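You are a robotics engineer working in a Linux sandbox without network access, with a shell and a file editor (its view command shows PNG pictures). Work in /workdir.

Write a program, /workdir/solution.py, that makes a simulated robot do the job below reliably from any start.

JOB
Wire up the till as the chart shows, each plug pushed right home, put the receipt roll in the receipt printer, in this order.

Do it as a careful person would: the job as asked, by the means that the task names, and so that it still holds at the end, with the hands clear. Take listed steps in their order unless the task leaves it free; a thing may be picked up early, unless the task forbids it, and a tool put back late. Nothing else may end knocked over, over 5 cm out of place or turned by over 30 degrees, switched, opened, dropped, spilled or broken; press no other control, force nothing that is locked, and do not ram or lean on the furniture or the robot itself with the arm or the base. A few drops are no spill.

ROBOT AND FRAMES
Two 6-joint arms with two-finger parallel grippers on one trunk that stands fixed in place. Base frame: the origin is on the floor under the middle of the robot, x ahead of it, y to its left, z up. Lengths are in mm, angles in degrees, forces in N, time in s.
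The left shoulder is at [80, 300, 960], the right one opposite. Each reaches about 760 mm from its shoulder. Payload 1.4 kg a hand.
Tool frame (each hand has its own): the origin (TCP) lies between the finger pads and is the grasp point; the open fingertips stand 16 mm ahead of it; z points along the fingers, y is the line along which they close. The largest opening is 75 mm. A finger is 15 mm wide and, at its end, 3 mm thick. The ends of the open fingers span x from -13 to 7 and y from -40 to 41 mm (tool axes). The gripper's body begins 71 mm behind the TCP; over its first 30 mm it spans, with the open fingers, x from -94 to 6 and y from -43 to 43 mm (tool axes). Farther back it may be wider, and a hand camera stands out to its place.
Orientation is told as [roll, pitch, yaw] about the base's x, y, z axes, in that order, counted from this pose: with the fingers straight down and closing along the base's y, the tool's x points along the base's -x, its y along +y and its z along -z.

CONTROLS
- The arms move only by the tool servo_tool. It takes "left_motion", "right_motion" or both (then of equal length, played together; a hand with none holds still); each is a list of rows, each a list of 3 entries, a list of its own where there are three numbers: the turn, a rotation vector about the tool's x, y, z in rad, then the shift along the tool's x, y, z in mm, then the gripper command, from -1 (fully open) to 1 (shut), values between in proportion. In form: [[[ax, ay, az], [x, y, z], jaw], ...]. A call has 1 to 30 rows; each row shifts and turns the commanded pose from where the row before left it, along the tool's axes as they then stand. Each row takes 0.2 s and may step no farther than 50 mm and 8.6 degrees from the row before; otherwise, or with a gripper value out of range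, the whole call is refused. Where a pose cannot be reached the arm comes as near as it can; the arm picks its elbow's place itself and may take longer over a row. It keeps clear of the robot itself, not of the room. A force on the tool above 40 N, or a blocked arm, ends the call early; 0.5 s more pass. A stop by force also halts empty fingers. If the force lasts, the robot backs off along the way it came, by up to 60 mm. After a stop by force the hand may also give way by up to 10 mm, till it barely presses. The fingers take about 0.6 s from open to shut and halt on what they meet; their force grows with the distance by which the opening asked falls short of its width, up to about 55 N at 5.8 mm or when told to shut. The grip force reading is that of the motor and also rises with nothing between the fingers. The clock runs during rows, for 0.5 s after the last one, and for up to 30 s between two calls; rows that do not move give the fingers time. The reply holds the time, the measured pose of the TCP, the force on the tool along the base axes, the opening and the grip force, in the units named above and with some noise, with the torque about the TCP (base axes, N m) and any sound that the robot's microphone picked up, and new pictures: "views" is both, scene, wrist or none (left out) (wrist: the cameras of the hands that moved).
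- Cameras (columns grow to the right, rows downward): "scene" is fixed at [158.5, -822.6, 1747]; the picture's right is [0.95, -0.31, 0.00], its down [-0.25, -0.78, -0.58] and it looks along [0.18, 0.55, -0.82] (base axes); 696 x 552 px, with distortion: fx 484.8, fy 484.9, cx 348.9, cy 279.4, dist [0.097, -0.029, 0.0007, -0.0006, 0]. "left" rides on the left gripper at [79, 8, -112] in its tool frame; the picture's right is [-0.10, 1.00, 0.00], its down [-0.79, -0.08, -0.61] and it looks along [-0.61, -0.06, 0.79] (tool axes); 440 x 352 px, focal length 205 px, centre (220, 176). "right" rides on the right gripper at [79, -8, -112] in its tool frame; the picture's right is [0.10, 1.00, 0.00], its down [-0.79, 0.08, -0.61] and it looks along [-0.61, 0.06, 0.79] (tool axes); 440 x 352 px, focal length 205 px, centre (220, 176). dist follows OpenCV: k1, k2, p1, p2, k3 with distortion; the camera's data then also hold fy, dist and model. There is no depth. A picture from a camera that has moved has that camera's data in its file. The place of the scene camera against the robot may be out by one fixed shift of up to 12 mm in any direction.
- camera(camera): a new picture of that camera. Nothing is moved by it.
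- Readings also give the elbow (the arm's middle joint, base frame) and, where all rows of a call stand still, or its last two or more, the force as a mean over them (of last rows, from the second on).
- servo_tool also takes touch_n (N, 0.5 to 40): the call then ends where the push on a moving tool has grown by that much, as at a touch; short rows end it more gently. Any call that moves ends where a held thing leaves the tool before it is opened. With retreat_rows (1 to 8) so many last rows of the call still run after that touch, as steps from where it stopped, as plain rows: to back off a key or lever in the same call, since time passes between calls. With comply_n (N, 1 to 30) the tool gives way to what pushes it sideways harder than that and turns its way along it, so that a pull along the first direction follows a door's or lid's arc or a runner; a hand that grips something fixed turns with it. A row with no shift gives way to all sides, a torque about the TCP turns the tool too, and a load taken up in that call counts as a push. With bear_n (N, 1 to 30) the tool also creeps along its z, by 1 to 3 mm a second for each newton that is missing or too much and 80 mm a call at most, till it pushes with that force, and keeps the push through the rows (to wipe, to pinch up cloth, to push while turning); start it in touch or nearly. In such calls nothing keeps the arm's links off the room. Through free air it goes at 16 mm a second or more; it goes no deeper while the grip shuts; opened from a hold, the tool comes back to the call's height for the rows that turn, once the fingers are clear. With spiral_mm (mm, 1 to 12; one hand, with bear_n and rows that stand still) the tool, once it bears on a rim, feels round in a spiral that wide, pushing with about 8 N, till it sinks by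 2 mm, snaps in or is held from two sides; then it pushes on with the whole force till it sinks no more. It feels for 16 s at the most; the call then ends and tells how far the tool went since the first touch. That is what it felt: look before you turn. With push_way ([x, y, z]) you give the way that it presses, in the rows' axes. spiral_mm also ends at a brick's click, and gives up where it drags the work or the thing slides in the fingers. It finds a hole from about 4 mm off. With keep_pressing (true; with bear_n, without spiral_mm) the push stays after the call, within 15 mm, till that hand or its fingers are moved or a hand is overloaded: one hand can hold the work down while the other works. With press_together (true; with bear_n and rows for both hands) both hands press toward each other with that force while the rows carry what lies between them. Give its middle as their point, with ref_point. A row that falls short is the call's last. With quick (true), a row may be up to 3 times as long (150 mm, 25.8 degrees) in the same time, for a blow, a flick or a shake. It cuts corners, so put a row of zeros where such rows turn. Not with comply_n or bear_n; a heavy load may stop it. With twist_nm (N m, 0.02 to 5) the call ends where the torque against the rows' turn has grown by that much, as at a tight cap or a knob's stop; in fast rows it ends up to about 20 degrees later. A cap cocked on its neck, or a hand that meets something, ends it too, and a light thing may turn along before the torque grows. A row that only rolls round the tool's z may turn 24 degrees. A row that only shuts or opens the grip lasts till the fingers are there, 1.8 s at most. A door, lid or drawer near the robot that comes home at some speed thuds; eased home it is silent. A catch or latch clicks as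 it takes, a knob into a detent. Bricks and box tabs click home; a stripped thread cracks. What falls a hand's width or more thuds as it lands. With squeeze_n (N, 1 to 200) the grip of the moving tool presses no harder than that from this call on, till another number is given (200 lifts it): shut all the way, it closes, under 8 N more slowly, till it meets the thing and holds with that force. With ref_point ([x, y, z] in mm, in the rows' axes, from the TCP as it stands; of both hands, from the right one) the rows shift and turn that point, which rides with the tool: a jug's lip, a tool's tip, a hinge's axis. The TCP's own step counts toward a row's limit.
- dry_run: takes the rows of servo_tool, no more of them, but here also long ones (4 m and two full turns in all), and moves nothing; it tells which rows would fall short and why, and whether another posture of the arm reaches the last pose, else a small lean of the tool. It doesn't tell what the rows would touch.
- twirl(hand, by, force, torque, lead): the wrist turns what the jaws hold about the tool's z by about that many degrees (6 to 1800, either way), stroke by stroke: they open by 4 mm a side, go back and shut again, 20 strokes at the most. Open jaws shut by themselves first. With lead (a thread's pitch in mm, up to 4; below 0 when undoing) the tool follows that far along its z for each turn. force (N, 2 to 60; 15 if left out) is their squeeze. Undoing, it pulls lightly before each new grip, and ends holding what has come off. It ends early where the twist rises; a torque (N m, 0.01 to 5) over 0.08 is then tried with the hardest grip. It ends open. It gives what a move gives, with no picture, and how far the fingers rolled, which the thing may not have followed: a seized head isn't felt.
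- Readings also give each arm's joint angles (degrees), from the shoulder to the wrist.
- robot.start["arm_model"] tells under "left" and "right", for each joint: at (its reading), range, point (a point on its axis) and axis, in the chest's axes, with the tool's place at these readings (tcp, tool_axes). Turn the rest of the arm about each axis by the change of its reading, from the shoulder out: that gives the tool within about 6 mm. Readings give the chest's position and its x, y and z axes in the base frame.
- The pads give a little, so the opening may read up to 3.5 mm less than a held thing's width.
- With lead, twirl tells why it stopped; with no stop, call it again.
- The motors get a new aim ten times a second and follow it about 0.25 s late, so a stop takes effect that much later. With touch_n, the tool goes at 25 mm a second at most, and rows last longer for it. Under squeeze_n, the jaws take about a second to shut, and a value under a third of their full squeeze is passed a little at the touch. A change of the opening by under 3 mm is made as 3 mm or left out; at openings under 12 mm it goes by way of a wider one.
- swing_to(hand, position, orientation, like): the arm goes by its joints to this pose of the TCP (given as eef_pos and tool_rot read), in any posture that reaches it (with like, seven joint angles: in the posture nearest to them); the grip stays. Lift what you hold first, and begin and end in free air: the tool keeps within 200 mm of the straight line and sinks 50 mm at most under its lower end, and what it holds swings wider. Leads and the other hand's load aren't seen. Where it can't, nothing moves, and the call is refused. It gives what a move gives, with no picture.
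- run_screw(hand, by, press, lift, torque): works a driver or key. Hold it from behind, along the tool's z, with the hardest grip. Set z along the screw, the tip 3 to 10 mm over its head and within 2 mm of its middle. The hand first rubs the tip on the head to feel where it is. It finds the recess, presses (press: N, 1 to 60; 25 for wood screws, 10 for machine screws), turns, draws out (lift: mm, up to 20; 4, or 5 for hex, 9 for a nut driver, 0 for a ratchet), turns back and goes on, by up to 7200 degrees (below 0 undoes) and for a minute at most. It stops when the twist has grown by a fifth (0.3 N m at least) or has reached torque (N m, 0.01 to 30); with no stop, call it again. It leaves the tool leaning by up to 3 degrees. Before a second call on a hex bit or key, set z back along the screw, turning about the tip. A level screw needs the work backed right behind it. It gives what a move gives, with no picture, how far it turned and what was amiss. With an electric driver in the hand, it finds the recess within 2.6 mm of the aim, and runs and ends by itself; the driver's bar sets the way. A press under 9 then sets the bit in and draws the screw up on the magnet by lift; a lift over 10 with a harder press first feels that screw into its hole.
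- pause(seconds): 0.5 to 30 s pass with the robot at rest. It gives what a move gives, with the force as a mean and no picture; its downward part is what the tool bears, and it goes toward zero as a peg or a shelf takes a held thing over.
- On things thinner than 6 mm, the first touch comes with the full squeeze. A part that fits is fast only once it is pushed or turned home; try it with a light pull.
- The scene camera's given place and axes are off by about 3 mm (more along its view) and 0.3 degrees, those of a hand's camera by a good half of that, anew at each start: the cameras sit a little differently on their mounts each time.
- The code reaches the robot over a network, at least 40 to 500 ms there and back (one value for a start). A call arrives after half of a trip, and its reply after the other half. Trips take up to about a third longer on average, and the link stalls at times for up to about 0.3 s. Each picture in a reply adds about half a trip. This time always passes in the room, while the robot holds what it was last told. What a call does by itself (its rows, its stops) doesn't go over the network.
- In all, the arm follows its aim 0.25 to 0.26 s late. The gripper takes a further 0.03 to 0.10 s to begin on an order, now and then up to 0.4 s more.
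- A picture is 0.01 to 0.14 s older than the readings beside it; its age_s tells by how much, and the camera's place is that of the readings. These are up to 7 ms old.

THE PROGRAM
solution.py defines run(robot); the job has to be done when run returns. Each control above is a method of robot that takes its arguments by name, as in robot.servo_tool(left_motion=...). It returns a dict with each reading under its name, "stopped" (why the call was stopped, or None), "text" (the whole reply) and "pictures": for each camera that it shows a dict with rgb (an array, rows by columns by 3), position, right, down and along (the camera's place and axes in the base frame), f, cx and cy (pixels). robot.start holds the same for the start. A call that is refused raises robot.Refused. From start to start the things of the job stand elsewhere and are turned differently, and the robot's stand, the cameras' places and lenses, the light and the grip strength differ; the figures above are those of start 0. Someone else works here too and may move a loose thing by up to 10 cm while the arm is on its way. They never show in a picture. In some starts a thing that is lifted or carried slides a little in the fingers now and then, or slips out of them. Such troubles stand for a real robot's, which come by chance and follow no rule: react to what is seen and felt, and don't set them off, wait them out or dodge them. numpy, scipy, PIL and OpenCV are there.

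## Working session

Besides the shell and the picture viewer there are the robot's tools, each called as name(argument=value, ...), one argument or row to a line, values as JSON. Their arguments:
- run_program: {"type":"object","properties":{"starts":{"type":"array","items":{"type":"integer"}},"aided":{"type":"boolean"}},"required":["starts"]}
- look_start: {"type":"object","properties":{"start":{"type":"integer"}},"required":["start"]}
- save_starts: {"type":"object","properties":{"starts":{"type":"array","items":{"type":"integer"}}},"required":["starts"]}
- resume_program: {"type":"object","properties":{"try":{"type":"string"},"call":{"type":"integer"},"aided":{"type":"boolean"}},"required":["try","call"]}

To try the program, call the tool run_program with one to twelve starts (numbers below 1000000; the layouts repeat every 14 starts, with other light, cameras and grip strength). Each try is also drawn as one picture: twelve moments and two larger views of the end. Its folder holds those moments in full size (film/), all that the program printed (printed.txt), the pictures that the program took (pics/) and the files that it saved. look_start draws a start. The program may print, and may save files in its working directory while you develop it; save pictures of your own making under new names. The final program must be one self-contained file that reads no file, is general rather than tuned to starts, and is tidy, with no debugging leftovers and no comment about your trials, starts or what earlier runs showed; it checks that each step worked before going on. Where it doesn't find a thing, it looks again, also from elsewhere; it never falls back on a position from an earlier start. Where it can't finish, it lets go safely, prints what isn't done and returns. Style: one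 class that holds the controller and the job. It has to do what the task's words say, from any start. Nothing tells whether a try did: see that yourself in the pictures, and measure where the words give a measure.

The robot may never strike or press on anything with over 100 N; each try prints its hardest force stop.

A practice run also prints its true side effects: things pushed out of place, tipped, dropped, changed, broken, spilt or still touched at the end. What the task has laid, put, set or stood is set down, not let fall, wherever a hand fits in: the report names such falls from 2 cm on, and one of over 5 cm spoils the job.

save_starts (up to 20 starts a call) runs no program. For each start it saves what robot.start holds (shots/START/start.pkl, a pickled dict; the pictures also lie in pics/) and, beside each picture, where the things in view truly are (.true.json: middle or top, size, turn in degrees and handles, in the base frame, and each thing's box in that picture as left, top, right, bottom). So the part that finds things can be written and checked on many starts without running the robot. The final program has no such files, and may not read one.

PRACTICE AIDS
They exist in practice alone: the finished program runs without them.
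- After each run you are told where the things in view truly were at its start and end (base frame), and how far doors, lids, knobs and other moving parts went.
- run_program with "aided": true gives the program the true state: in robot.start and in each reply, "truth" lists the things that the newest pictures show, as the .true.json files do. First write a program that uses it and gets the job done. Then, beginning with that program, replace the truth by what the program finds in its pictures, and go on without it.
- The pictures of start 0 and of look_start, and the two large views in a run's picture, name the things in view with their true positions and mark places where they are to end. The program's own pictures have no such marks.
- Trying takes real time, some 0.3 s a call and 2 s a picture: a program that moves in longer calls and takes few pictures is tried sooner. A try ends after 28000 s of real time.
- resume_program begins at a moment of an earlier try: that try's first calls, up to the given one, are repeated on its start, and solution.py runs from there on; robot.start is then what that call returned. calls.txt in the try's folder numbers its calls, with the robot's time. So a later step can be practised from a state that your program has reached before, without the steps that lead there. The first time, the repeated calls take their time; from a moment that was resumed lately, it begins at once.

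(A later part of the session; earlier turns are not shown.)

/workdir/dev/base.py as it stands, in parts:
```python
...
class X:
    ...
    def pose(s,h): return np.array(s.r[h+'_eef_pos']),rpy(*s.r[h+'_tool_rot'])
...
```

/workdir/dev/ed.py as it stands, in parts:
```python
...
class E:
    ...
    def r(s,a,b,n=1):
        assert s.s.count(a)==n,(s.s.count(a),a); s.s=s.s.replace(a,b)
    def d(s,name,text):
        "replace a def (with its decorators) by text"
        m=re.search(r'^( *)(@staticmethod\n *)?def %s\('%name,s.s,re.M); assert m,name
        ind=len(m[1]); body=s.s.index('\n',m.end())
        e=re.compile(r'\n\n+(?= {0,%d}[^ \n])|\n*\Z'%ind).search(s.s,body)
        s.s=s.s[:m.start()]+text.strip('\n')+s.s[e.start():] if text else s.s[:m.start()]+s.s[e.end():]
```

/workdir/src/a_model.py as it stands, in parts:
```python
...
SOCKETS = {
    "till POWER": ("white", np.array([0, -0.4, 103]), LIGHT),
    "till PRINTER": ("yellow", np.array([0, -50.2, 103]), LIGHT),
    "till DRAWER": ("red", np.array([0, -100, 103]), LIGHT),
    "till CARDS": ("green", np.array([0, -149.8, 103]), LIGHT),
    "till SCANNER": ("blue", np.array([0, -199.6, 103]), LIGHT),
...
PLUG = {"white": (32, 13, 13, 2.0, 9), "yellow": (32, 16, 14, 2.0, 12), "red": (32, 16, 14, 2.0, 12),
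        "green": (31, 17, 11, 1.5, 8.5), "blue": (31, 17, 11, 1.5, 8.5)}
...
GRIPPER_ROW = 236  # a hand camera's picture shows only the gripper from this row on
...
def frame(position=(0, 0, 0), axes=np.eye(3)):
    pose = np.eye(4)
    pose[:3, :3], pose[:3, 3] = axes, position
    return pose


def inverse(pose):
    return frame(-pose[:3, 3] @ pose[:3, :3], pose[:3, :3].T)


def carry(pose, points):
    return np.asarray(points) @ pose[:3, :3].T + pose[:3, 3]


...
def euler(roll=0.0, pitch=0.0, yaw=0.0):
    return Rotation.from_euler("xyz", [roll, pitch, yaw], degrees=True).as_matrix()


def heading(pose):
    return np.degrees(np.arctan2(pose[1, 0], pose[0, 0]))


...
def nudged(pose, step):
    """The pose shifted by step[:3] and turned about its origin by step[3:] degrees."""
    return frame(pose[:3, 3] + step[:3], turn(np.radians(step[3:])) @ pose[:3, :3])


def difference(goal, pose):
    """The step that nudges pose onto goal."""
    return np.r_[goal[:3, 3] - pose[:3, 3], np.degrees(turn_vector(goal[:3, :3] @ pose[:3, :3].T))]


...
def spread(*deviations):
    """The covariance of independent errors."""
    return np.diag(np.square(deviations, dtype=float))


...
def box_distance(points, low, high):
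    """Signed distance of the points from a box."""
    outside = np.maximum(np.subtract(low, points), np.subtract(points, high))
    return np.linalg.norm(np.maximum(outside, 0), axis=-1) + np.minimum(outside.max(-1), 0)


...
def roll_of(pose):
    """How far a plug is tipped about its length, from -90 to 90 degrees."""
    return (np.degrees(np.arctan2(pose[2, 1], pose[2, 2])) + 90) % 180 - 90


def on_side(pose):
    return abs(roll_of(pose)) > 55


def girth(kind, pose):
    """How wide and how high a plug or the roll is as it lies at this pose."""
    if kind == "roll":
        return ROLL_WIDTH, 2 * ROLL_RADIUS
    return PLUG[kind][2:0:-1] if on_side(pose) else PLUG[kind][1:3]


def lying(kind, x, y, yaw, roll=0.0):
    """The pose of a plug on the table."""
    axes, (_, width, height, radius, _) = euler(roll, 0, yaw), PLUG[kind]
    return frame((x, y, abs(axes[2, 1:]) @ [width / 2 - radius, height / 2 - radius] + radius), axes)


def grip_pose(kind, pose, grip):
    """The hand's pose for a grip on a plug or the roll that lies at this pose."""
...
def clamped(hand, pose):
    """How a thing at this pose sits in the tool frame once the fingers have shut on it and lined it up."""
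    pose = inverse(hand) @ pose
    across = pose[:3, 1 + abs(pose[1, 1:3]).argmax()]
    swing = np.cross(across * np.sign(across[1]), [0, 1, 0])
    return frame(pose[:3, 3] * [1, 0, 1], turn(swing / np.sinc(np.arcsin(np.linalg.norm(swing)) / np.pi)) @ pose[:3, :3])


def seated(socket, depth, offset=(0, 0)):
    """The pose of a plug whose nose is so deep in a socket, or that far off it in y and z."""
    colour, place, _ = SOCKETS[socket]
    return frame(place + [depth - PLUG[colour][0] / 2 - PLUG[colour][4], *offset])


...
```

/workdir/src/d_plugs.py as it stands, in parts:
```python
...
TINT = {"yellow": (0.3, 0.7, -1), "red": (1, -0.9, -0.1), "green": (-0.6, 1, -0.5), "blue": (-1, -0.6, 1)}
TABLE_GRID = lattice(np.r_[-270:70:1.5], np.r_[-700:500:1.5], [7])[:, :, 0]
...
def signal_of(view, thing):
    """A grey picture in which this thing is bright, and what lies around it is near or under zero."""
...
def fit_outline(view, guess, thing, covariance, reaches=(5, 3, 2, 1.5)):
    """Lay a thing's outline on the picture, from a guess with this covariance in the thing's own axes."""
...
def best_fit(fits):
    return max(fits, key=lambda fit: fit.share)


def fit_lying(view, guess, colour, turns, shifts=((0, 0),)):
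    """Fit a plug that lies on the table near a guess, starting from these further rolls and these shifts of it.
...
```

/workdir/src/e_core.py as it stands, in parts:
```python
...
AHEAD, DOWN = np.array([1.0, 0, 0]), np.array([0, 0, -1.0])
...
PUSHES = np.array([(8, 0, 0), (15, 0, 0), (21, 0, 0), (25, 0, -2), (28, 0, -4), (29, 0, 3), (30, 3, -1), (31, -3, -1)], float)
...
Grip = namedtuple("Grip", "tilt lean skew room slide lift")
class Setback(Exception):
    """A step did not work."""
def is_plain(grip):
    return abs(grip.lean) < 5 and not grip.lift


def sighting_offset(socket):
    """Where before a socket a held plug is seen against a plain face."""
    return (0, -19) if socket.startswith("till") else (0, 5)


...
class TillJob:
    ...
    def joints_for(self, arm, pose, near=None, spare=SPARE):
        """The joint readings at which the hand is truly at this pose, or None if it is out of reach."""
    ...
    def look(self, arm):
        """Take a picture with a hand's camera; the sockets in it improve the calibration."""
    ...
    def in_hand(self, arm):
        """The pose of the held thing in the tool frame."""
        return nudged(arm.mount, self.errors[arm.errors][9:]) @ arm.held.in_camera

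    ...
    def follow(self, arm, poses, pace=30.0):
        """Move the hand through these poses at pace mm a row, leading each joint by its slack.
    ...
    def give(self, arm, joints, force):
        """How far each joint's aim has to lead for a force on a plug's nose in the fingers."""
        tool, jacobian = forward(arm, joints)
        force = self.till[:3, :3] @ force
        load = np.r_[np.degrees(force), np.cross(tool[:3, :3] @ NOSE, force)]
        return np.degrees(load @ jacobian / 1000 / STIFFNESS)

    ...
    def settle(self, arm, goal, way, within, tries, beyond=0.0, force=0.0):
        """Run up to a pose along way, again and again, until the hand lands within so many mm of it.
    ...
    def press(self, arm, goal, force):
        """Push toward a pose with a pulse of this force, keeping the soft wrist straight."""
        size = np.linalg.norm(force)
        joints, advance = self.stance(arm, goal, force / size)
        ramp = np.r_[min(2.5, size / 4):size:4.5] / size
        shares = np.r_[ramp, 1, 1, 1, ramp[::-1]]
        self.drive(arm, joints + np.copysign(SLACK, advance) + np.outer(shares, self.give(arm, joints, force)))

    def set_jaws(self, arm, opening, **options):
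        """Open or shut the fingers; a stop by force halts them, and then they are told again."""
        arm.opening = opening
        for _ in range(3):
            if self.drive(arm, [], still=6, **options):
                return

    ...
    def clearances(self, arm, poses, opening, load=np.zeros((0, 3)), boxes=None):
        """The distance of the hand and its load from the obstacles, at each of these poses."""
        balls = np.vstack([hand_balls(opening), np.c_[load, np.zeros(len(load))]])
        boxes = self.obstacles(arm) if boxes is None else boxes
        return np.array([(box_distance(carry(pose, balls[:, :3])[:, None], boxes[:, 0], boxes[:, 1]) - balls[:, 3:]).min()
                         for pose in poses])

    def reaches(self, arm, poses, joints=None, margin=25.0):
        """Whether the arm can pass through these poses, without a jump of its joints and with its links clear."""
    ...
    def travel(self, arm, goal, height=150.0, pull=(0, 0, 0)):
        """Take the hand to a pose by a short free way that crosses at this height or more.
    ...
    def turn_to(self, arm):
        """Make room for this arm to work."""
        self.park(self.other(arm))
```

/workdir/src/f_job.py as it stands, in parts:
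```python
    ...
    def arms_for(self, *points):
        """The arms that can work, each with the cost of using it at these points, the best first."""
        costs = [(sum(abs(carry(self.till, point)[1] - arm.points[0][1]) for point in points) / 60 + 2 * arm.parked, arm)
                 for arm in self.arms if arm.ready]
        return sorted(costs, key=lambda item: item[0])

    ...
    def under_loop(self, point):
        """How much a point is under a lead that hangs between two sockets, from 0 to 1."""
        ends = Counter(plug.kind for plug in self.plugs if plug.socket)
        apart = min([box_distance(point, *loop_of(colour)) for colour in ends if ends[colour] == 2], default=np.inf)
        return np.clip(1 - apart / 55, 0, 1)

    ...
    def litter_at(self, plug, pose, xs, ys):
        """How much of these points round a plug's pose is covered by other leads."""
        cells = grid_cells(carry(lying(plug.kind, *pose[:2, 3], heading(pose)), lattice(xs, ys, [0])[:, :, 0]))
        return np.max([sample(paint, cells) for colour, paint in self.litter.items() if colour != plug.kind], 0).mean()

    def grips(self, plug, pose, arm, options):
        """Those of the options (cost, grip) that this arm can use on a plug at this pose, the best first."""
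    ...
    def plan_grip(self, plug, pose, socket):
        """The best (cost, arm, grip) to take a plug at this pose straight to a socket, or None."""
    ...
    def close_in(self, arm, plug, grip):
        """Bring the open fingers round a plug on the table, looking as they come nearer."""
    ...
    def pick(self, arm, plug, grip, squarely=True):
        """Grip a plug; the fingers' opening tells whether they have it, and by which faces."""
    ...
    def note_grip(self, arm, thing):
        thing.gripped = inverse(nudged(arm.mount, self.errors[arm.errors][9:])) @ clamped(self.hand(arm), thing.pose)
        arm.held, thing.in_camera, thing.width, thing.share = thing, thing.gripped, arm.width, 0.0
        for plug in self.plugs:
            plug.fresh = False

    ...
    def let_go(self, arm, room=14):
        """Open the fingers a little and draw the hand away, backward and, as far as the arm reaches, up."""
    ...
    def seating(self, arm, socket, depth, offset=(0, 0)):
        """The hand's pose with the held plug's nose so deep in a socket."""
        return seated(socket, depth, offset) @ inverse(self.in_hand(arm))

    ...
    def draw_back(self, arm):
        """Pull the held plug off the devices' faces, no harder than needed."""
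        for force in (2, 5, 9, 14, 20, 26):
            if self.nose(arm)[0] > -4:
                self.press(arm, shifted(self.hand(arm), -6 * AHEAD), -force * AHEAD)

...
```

```bash
cd /workdir; cat dev/ed.py; cp -r src src_v2; cat > /tmp/e.py <<'E'
import sys; sys.path.insert(0,'/workdir/dev')
from ed import E
with E('src/a_model.py') as e:
    e.r('''ARMS_APART = 140.0  # the least distance between the middle lines of the two arms
''','''CAMERA = (82, 0, -116)  # the middle of the camera's housing
ARMS_APART = 140.0  # the least distance between the middle lines of the two arms
TRUNK = np.array([((-300, -600, 0), (160, 600, 840)), ((-300, -400, 0), (105, 400, 1000))])  # boxes in the base frame
''')
    e.r('(82, 0, -116, 24)','(*CAMERA, 24)')
    e.r('''    table = pose[2, 3] - lying(kind, 0, 0, 0, roll_of(pose))[2, 3]
''','''    table = max(-0.5, pose[2, 3] - lying(kind, 0, 0, 0, roll_of(pose))[2, 3])
''')
    e.r('''def seated(socket, depth, offset=(0, 0)):
    """The pose of a plug whose nose is so deep in a socket, or that far off it in y and z."""
    colour, place, _ = SOCKETS[socket]
    return frame(place + [depth - PLUG[colour][0] / 2 - PLUG[colour][4], *offset])
''','''def seated(socket, depth=None, offset=(0, 0), pitch=0.0):
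    """The pose of a plug that is home in a socket, or has its nose so deep in it and that far off it in y and z."""
    colour, place, _ = SOCKETS[socket]
    length, _, _, _, nose = PLUG[colour]
    return frame(place + [nose if depth is None else depth, *offset], euler(pitch=pitch)) @ frame((-length / 2 - nose, 0, 0))
''')
with E('src/d_plugs.py') as e:
    e.r('''"blue": (-1, -0.6, 1)}
''','''"blue": (-1, -0.6, 1)}
TINT_AT_SOCKETS = {**TINT, "blue": (-1, 0, 1)}  # blind to the edges between light and dark devices
''')
    e.r('def signal_of(view, thing):','def signal_of(view, thing, tints):')
    e.r('view.image @ TINT.get(','view.image @ tints.get(')
    e.r('reaches=(5, 3, 2, 1.5)):','reaches, tints=TINT):')
    e.r('signal = signal_of(view, thing)','signal = signal_of(view, thing, tints)')
    e.r('def fit_lying(view, guess, colour, turns, shifts=((0, 0),)):','def fit_lying(view, guess, colour, turns, shifts=((0, 0),), flat_within=22):')
    e.r('roll * (abs(roll) > 10)','roll * (abs(roll) > flat_within)')
    e.r('''    plugs = [(colour, fit_lying(''','''    coloured = np.max([paints[colour] for colour in TINT], 0)
    paints["white"] *= cv2.dilate(coloured, np.ones((3, 3))) < 0.3  # the blurred rim of a colour can look white
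    plugs = [(colour, fit_lying(''')
with E('src/e_core.py') as e:
    e.r('HOME_WITHIN = 3.5','HOME_WITHIN = 1.7')
    e.d('sight_held','''    @staticmethod
    def sight_held(view, thing):
        """Measure how a thing sits in the fingers, as the median of its last three sightings."""
        view.free[GRIPPER_ROW:] = 0
        loose = spread(4, 2, 4, 0.5, 0.5, 0.5) if thing.kind == "roll" else spread(1, 3, 3, 0.5, 5, 0.5)
        gripped = view.pose @ thing.gripped
        fit = best_fit(fit_outline(view, gripped @ frame(shift), thing.kind, loose, (6, 3, 2, 1.5), TINT_AT_SOCKETS)
                       for shift in ((0, 0, 0), (0, -3, 0), (0, 3, 0), (0, 0, -4), (0, 0, 4)))
        if fit.share > 0.4:
            thing.sightings.append(difference(inverse(gripped) @ fit.pose, np.eye(4)))
        if thing.sightings:
            thing.in_camera = thing.gripped @ nudged(np.eye(4), np.median(thing.sightings[-3:], 0))
''')
    e.r('''                    or np.linalg.norm(links''','''                    or box_distance(carry(tool, CAMERA), TRUNK[:, 0], TRUNK[:, 1]).min() < 35 + margin / 2
                    or np.linalg.norm(links''')
with E('src/f_job.py') as e:
    e.r('''            self.litter[colour][shown] = paint[shown]
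''','''            self.litter[colour][shown] = ((paint > 0.5) & (TABLE_GRID[..., 0] > TABLE_FRONT + 10))[shown]
''')
    e.r('''            cost += self.litter_at(plug, pose, xs, np.r_[-beside, beside]) * (30 if grip.lift > 3 else 100)
            cost += self.litter_at(plug, pose, xs, [-4, 0, 4]) * 60
''','''            litter = self.litter_at(plug, pose, xs, np.r_[-beside, beside])
            if litter > 0.035 and not grip.lift and self.boldness < 3:
                continue  # the fingers would pinch another lead
            cost += litter * (30 if grip.lift else 100) + self.litter_at(plug, pose, xs, [-4, 0, 4]) * 60
''')
    e.d('can_seat','''    def seat_cost(self, arm, socket, in_hand, spare=45):
        """How tight it is for this arm to push a plug home that it holds like this; None if it cannot.

        The elbow has to stay bent by spare degrees."""
        way = [pose @ inverse(in_hand) for pose in (seated(socket), seated(socket, -10, (0, 25)),
                                                    seated(socket, -40, sighting_offset(socket)))]
        joints = self.joints_for(arm, way[0])
        if joints is None or joints[2] < spare or not self.reaches(arm, way, joints):
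            return None
        pushing = joints + self.give(arm, joints, 24 * AHEAD)
        clearance = self.clearances(arm, way, PLUG[SOCKETS[socket][0]][1]).min()
        if clearance > 4 and ((arm.limits[0] < pushing) & (pushing < arm.limits[1])).all():
            return max(0, 9.5 - clearance) + max(0, 75 - joints[2]) / 6
''')
    e.d('plan_grip','''    def plan_grip(self, plug, pose, socket):
        """The best (cost, arm, grip) to take a plug at this pose straight to a socket, or None."""
        if on_side(pose):
            return None
        roll, plans = roll_of(pose), []
        holds = [Grip(tilt, roll, 0, 0, slide, 0) for tilt in (43, 48.5, 35) for slide in (-3, -7, -10, 1)]
        leans = roll + np.array([0, 9, -9] + [-np.copysign(16, roll)] * int(abs(roll) > 20))
        for arm_cost, arm in self.arms_for(pose[:3, 3], SOCKETS[socket][1]):
            if plans and arm_cost > plans[0][0]:
                break
            costs = {hold: self.seat_cost(arm, socket, clamped(grip_pose(plug.kind, pose, hold), pose)) for hold in holds}
            options = [(cost + abs(hold.tilt - 43) / 2 + abs(hold.slide + 3) / 2 + abs(lean - 0.65 * roll) / 2 + abs(skew) / 4
                        + abs(22 - abs(lean) / 2 - room) / 5 + 6 * bool(lean), hold._replace(lean=lean, skew=skew, room=room))
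                       for hold, cost in costs.items() if cost is not None
                       for lean, skew, room in product(leans, (0, 12, -12), (22, 12))]
            plans += [(arm_cost + cost, arm, grip) for cost, grip in islice(self.grips(plug, pose, arm, options), 1)]
        return min(plans, key=lambda plan: plan[0], default=None)
''')
    e.r('''            cost += 40 * self.under_loop(place[:3, 3])
            rated.append((cost, place))
        return [place''','''            cost += 40 * self.under_loop(place[:3, 3]) + max(0, TABLE_FRONT + 25 - carry(place, (-110, 0, 0))[0]) / 2
            rated.append((cost, place))
        return [place''')
    e.r('(22, 12), (0,), (0, 4.5)))]','(22, 12), (0,), (0, 0.55 * height)))]')
    e.r('''        roll, rolls, tilts = roll_of(plug.pose), [0], (35, 20, 0)
''','''        roll, rolls, tilts, height = roll_of(plug.pose), [0], (35, 20, 0), girth(plug.kind, plug.pose)[1]
''')
    e.r('((0, 0), (6, 0), (-6, 0), (0, 6), (0, -6)))','((0, 0), (6, 0), (-6, 0), (0, 6), (0, -6)), 16)')
    e.d('pick','''    def pick(self, arm, plug, grip, squarely=True):
        """Grip a plug, gently at first: the fingers' opening tells whether they have it alone, and by which faces."""
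        self.turn_to(arm)
        arm.opening = girth(plug.kind, plug.pose)[0] + grip.room
        self.close_in(arm, plug, grip)
        self.set_jaws(arm, 0, squeeze_n=12)
        width, height = girth(plug.kind, plug.pose)
        if arm.width < (width + 1.5 if squarely else np.hypot(width, height) - 1.5):
            self.set_jaws(arm, 0, squeeze_n=200)
            if abs(arm.width + 1 - width) < 1:
                return self.note_grip(arm, plug)
            if abs(arm.width + 1 - height) < 0.7:
                plug.pose = lying(plug.kind, *plug.pose[:2, 3], heading(plug.pose), roll_of(plug.pose) + 90)
                raise Setback(f"a {plug.kind} plug lies on another face than it seemed to")
            if not squarely and arm.width > min(width, height) - 2:
                return self.note_grip(arm, plug)
        plug.fresh = False
        raise Setback(f"the fingers missed a {plug.kind} plug")
''')
    e.r('''        arm.held, thing.in_camera, thing.width, thing.share = thing, thing.gripped, arm.width, 0.0
''','''        arm.held, thing.in_camera, thing.width, thing.sightings, thing.cant = thing, thing.gripped, arm.width, [], 0
''')
    e.d('seating','''    def seating(self, arm, socket, depth, offset=(0, 0)):
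        """The hand's pose with the held plug's nose so deep in a socket."""
        return seated(socket, depth, offset, arm.held.cant) @ inverse(self.in_hand(arm))

    def take_bearings(self, arm, socket, before):
        """Look from a pose before a socket; if no mark shows there, look from higher up as well."""
        if not self.look(arm).marks:
            for aside in (0, -35, 35):
                with suppress(Setback):
                    self.travel(arm, self.seating(arm, socket, -55, (aside, 55)), 0)
                    if self.look(arm).marks > 1:
                        break
            self.travel(arm, before, 0)
            self.look(arm)

    def choose_cant(self, arm, socket):
        """Pitch the held plug against its socket as little as gives the hand room and reach to push it home."""
        for arm.held.cant in (0, 2, -2, 4, -4):
            home = self.seating(arm, socket, None)
            if self.joints_for(arm, home, arm.joints) is not None and self.clearances(arm, [home], arm.width)[0] > 3.5:
                return
        raise Setback(f"a {arm.held.kind} plug sits askew in the fingers")
''')
    e.r('''            plug.share = 0.0
            self.look(arm)
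            self.settle(arm, self.seating(arm, socket, -12, (0, -2)), AHEAD, 3, 2)
            self.look(arm)
''','''            self.take_bearings(arm, socket, before)
            self.settle(arm, self.seating(arm, socket, -12, (0, -2)), AHEAD, 3, 2)
            self.look(arm)
            self.choose_cant(arm, socket)
''')
    e.r('''                plug.socket, plug.pose = socket, seated(socket, PLUG[plug.kind][4])
                self.let_go(arm)
''','''                if self.reply["stopped"]:  # the hand has backed off, and may have taken the plug along
                    self.press(arm, self.seating(arm, socket, self.nose(arm)[0] + 2.5, offset), PUSHES[1])
                plug.socket, plug.pose = socket, seated(socket)
                self.let_go(arm)
''')
    e.d('draw_back','''    def draw_back(self, arm):
        """Pull the held plug straight off the nearest socket, no harder than needed."""
        socket = min(SOCKETS, key=lambda name: np.linalg.norm(SOCKETS[name][1] - self.nose(arm)))
        for force in (2, 5, 9, 14, 20, 26):
            depth, *aside = self.nose(arm) - SOCKETS[socket][1]
            if depth > -4 and np.hypot(*aside) < 25:
                self.press(arm, self.seating(arm, socket, depth - 6, aside if force == 2 else (0, 0.5)), -force * AHEAD)
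        if depth > -15 and np.hypot(*aside) < 25:
            self.follow(arm, [self.seating(arm, socket, -25, (0, 3))], 8)
''')
    e.r('''        self.follow(arm, [self.seating(arm, socket, -25)], 10)
''','')
    e.r('seated(plug.socket, PLUG[plug.kind][4])','seated(plug.socket)')
    e.r('seated(socket, PLUG[plug.kind][4])','seated(socket)')
    e.r('''        home = seated(plug.socket)''','''        home = seated(plug.socket)''')
with E('src/a_model.py') as e:
    e.r('TABLE_HEIGHT = 740.0','TABLE_HEIGHT, TABLE_FRONT = 740.0, -240.0')
    e.r('((-240, -900, -99)','((TABLE_FRONT, -900, -99)')
with E('src/e_core.py') as e:
    e.d('is_plain','''def is_plain(grip):
    return abs(grip.lean) < 5
''')
E
python /tmp/e.py; grep -n "fit_outline(" src/*.py | cut -c1-150; ./build.sh none.py; cd dev; cat t3.py | head -20; (OMP_NUM_THREADS=1 python fake.py 0 1 2 3 4 5 6 > /tmp/f1 &  OMP_NUM_THREADS=1 python fake.py 7 8 10 11 12 13 > /tmp/f2; wait); cat /tmp/f1 /tmp/f2
```

```text
"tiny editing helpers"
import re
class E:
    def __init__(s,p): s.p='/workdir/'+p; s.s=open(s.p).read()
    def __enter__(s): return s
    def __exit__(s,t,*a):
        if t is None: open(s.p,'w').write(s.s)
    def r(s,a,b,n=1):
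        assert s.s.count(a)==n,(s.s.count(a),a); s.s=s.s.replace(a,b)
    def d(s,name,text):
        "replace a def (with its decorators) by text"
        m=re.search(r'^( *)(@staticmethod\n *)?def %s\('%name,s.s,re.M); assert m,name
        ind=len(m[1]); body=s.s.index('\n',m.end())
        e=re.compile(r'\n\n+(?= {0,%d}[^ \n])|\n*\Z'%ind).search(s.s,body)
        s.s=s.s[:m.start()]+text.strip('\n')+s.s[e.start():] if text else s.s[:m.start()]+s.s[e.end():]
src/d_plugs.py:131:def fit_outline(view, guess, thing, covariance, reaches, tints=TINT):
src/d_plugs.py:183:        fit = fit_outline(view, start, colour, level.T @ spread(5, 5, 2.5, 12, 6, 8) @ level, (7, 4, 2.5, 1.5))
src/d_plugs.py:199:    fit = best_fit(fit_outline(view, frame(place, euler(yaw=yaw)), "roll", spread(12, 12, 2.5, 0.5, 0.5, 15), (12, 7, 4, 2.5))
src/e_core.py:171:        fit = best_fit(fit_outline(view, gripped @ frame(shift), thing.kind, loose, (6, 3, 2, 1.5), TINT_AT_SOCKETS)
src/f_job.py:250:        fit = fit_outline(self.look(arm), plug.pose, plug.kind, spread(1.5, 2, 1.5, 0.5, 0.5, 2), (6, 3, 2, 1.5))
src/f_job.py:457:        fit = best_fit(fit_outline(view, shifted(home, -out * AHEAD), plug.kind, spread(2.5, 0.7, 0.5, 1, 1.5, 1.5), (4, 2.5, 1.5))
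src/f_job.py:628:            fit = fit_outline(view, roll.pose, "roll", spread(5, 5, 2, 0.5, 0.5, 6), (9, 5, 3, 2))
src/f_job.py:667:                fit = best_fit(fit_outline(view, frame(BAY + [x, 0, 0]), "roll", spread(5, 8, 2, 0.5, 0.5, 8), (9, 5, 3, 2))
from t1 import *
def tplugs(i,things=None):
    T=inverse(true_station(i)); out=[]
    for t in things or truth(i%14):
        if t['name'].endswith('plug'):
            c=t['name'].split()[0]; p=T@frame(t['centre'],euler(yaw=t['yaw']+90))@frame((-(PLUG[c][4]-12)/2,0,0)); out.append((c,p))
    return out
if __name__=='__main__':
  ims=[]; RR=[]; st=[]; tt=0
  for i in range(34):
    s=load(i); T=true_station(i); tp=tplugs(i)
    for h in('left','right'):
        v=hview(s,h); v.pose=inverse(T)@v.pose; track(v,np.diag([8]*3+[3]*3)**2); t=time.time()
        v.table=table_hue(v)
        if v.table is None: continue
        X=read_table(v); shown=X.shown; F=X.plugs; RR.append((round(X.roll[0],2),*X.roll[1][:3,3].round(),round((heading(X.roll[1])+90)%180-90),round(X.roll[1][2,1]),i)) if X.roll else print(i,h,'no roll') if h=='left' else 0; tt+=time.time()-t; im=v.image.astype(np.uint8).copy(); bad=[]; hit=set()
        for sh,c,p in F:
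            d,k=min((np.linalg.norm((p-q)[:2,3]),k) for k,(cc,q) in enumerate(tp) if cc==c); e=difference(p,tp[k][1])
            if d>35 or abs(e[5])>12: bad.append(('false',c,round(sh,2),p[:2,3].round(),e[[0,1,5]].round()))
            else: st.append(sh)
0 33 l(t35 l18 s0 ) SHIFT l [z400 y-20] >-155,320 r(t48.5 s-10 ) | l(t35 s-10 ) [z421 y-0] >-175,6 l(t48.5 k12 ) | r(t48.5 s-10 ) [z400 y20] >-135,-411 r | r [z421 y20] >-135,-556 r | r(t0 l18 r12 s0 ) SHIFT r(t48.5 k12 ) [z396 y-0] >-135,-666 r |
1 38 l [z400 y-20] >-155,320 r(t48.5 s-10 ) | l [z421 y0] >-175,6 l(k12 ) | r(t48.5 k12 s-10 ) [z400 y20] >-135,-411 r | r [z400 y-0] >-135,-556 r | r(t20 l10 s0 ) SHIFT r(k12 s-10 ) [z396 y-0] >-135,-666 r |
2 20 l(k-12 s1 ) [z396 y0] >-135,-121 l | l [z400 y-0] >-175,6 l(k12 ) | r(t20 l-18 s0 ) SHIFT r(t48.5 k-12 s-10 ) [z400 y20] >-135,-411 r | r [z400 y20] >-135,-556 r | r(t48.5 k12 ) [z400 y-0] >-135,-666 r |
3 19 l(k-12 ) [z396 y-0] >-135,-121 l | l(k-12 ) [z400 y-0] >-175,6 l(k12 ) | r(t35 l-18 s0 ) SHIFT r(t48.5 k-12 s-10 ) [z400 y20] >-135,-411 r | r [z400 y20] >-135,-556 r | r(t48.5 k12 ) [z400 y-0] >-135,-666 r |
4 26 l(t35 s-7 ) [z400 y0] >-155,370 l(t48.5 k-12 ) | l [z421 y20] >-175,6 l(k12 ) | r(t35 l-18 s0 ) SHIFT r(t48.5 s-10 ) [z400 y20] >-135,-411 r | r [z421 y20] >-135,-556 r | r(t48.5 ) [z421 y0] >-135,-666 r |
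5 32 l [z400 y-20] >-155,320 r(t48.5 s-10 ) | r(k-12 ) [z400 y45] >-175,6 l(k12 ) | r(t48.5 k12 s-10 ) [z400 y20] >-135,-411 r | r [z400 y0] >-135,-556 r | r(t48.5 k12 ) [z421 y-0] >-135,-666 r |
6 34 l(t35 l10 s0 ) SHIFT l(k12 ) [z400 y0] >-155,370 l(k-12 ) | l(t20 k180 r12 s0 ) SHIFT l(t35 k-12 r12 ) [z421 y0] >-175,6 l(k12 ) | r(t48.5 k-12 s-10 ) [z400 y20] >-135,-411 r | r [z421 y20] >-135,-556 r | r(t48.5 ) [z421 y-0] >-135,-666 r |
7 38 l(k-12 ) [z400 y-20] >-155,320 r(t48.5 s-10 ) | l [z421 y-0] >-175,6 l(k12 ) | r(t20 l-10 s0 ) SHIFT r(t48.5 k-12 s-10 ) [z400 y20] >-135,-411 r | r [z421 y0] >-135,-556 r | r(t48.5 k12 ) [z421 y0] >-135,-666 r |
8 18 l [z396 y-0] >-135,-121 l | l [z400 y-0] >-175,6 l(k12 ) | r(t20 l18 s0 ) SHIFT r(t48.5 k12 s-10 ) [z400 y20] >-135,-411 r | r [z400 y20] >-135,-556 r | r(t48.5 ) [z400 y0] >-135,-666 r |
10 22 l(k-12 ) [z400 y-0] >-155,370 l(t48.5 k-12 ) | l(k-12 ) [z421 y20] >-175,6 l(k12 ) | r(t48.5 k-12 s-10 ) [z400 y20] >-135,-411 r | r [z421 y20] >-135,-556 r(k12 ) | r(t48.5 ) [z421 y0] >-135,-666 r |
11 20 l [z421 y0] >-135,-121 l | l(k-12 ) [z400 y20] >-175,6 l(k12 ) | r(t48.5 k12 s-10 ) [z400 y45] >-135,-411 r | r [z400 y20] >-135,-556 r | r(t20 l10 s0 ) SHIFT r(t48.5 ) [z400 y-0] >-135,-666 r |
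12 20 l(t35 k-12 s-7 ) [z421 y-0] >-135,-121 l | l(k-12 ) [z400 y20] >-175,6 l(k12 ) | r(t48.5 s-10 ) [z400 y45] >-135,-411 r | r [z400 y20] >-135,-556 r | r(t0 s0 ) SHIFT r(t48.5 k12 ) [z400 y-0] >-135,-666 r |
13 28 l(t35 l26 r12 s0 ) SHIFT l [z400 y0] >-155,370 l(k-12 ) | l [z400 y0] >-175,6 l(k12 ) | r(t48.5 k-12 s-10 ) [z400 y20] >-135,-411 r | r [z421 y20] >-135,-556 r | r(t48.5 ) [z421 y-0] >-135,-666 r |
```

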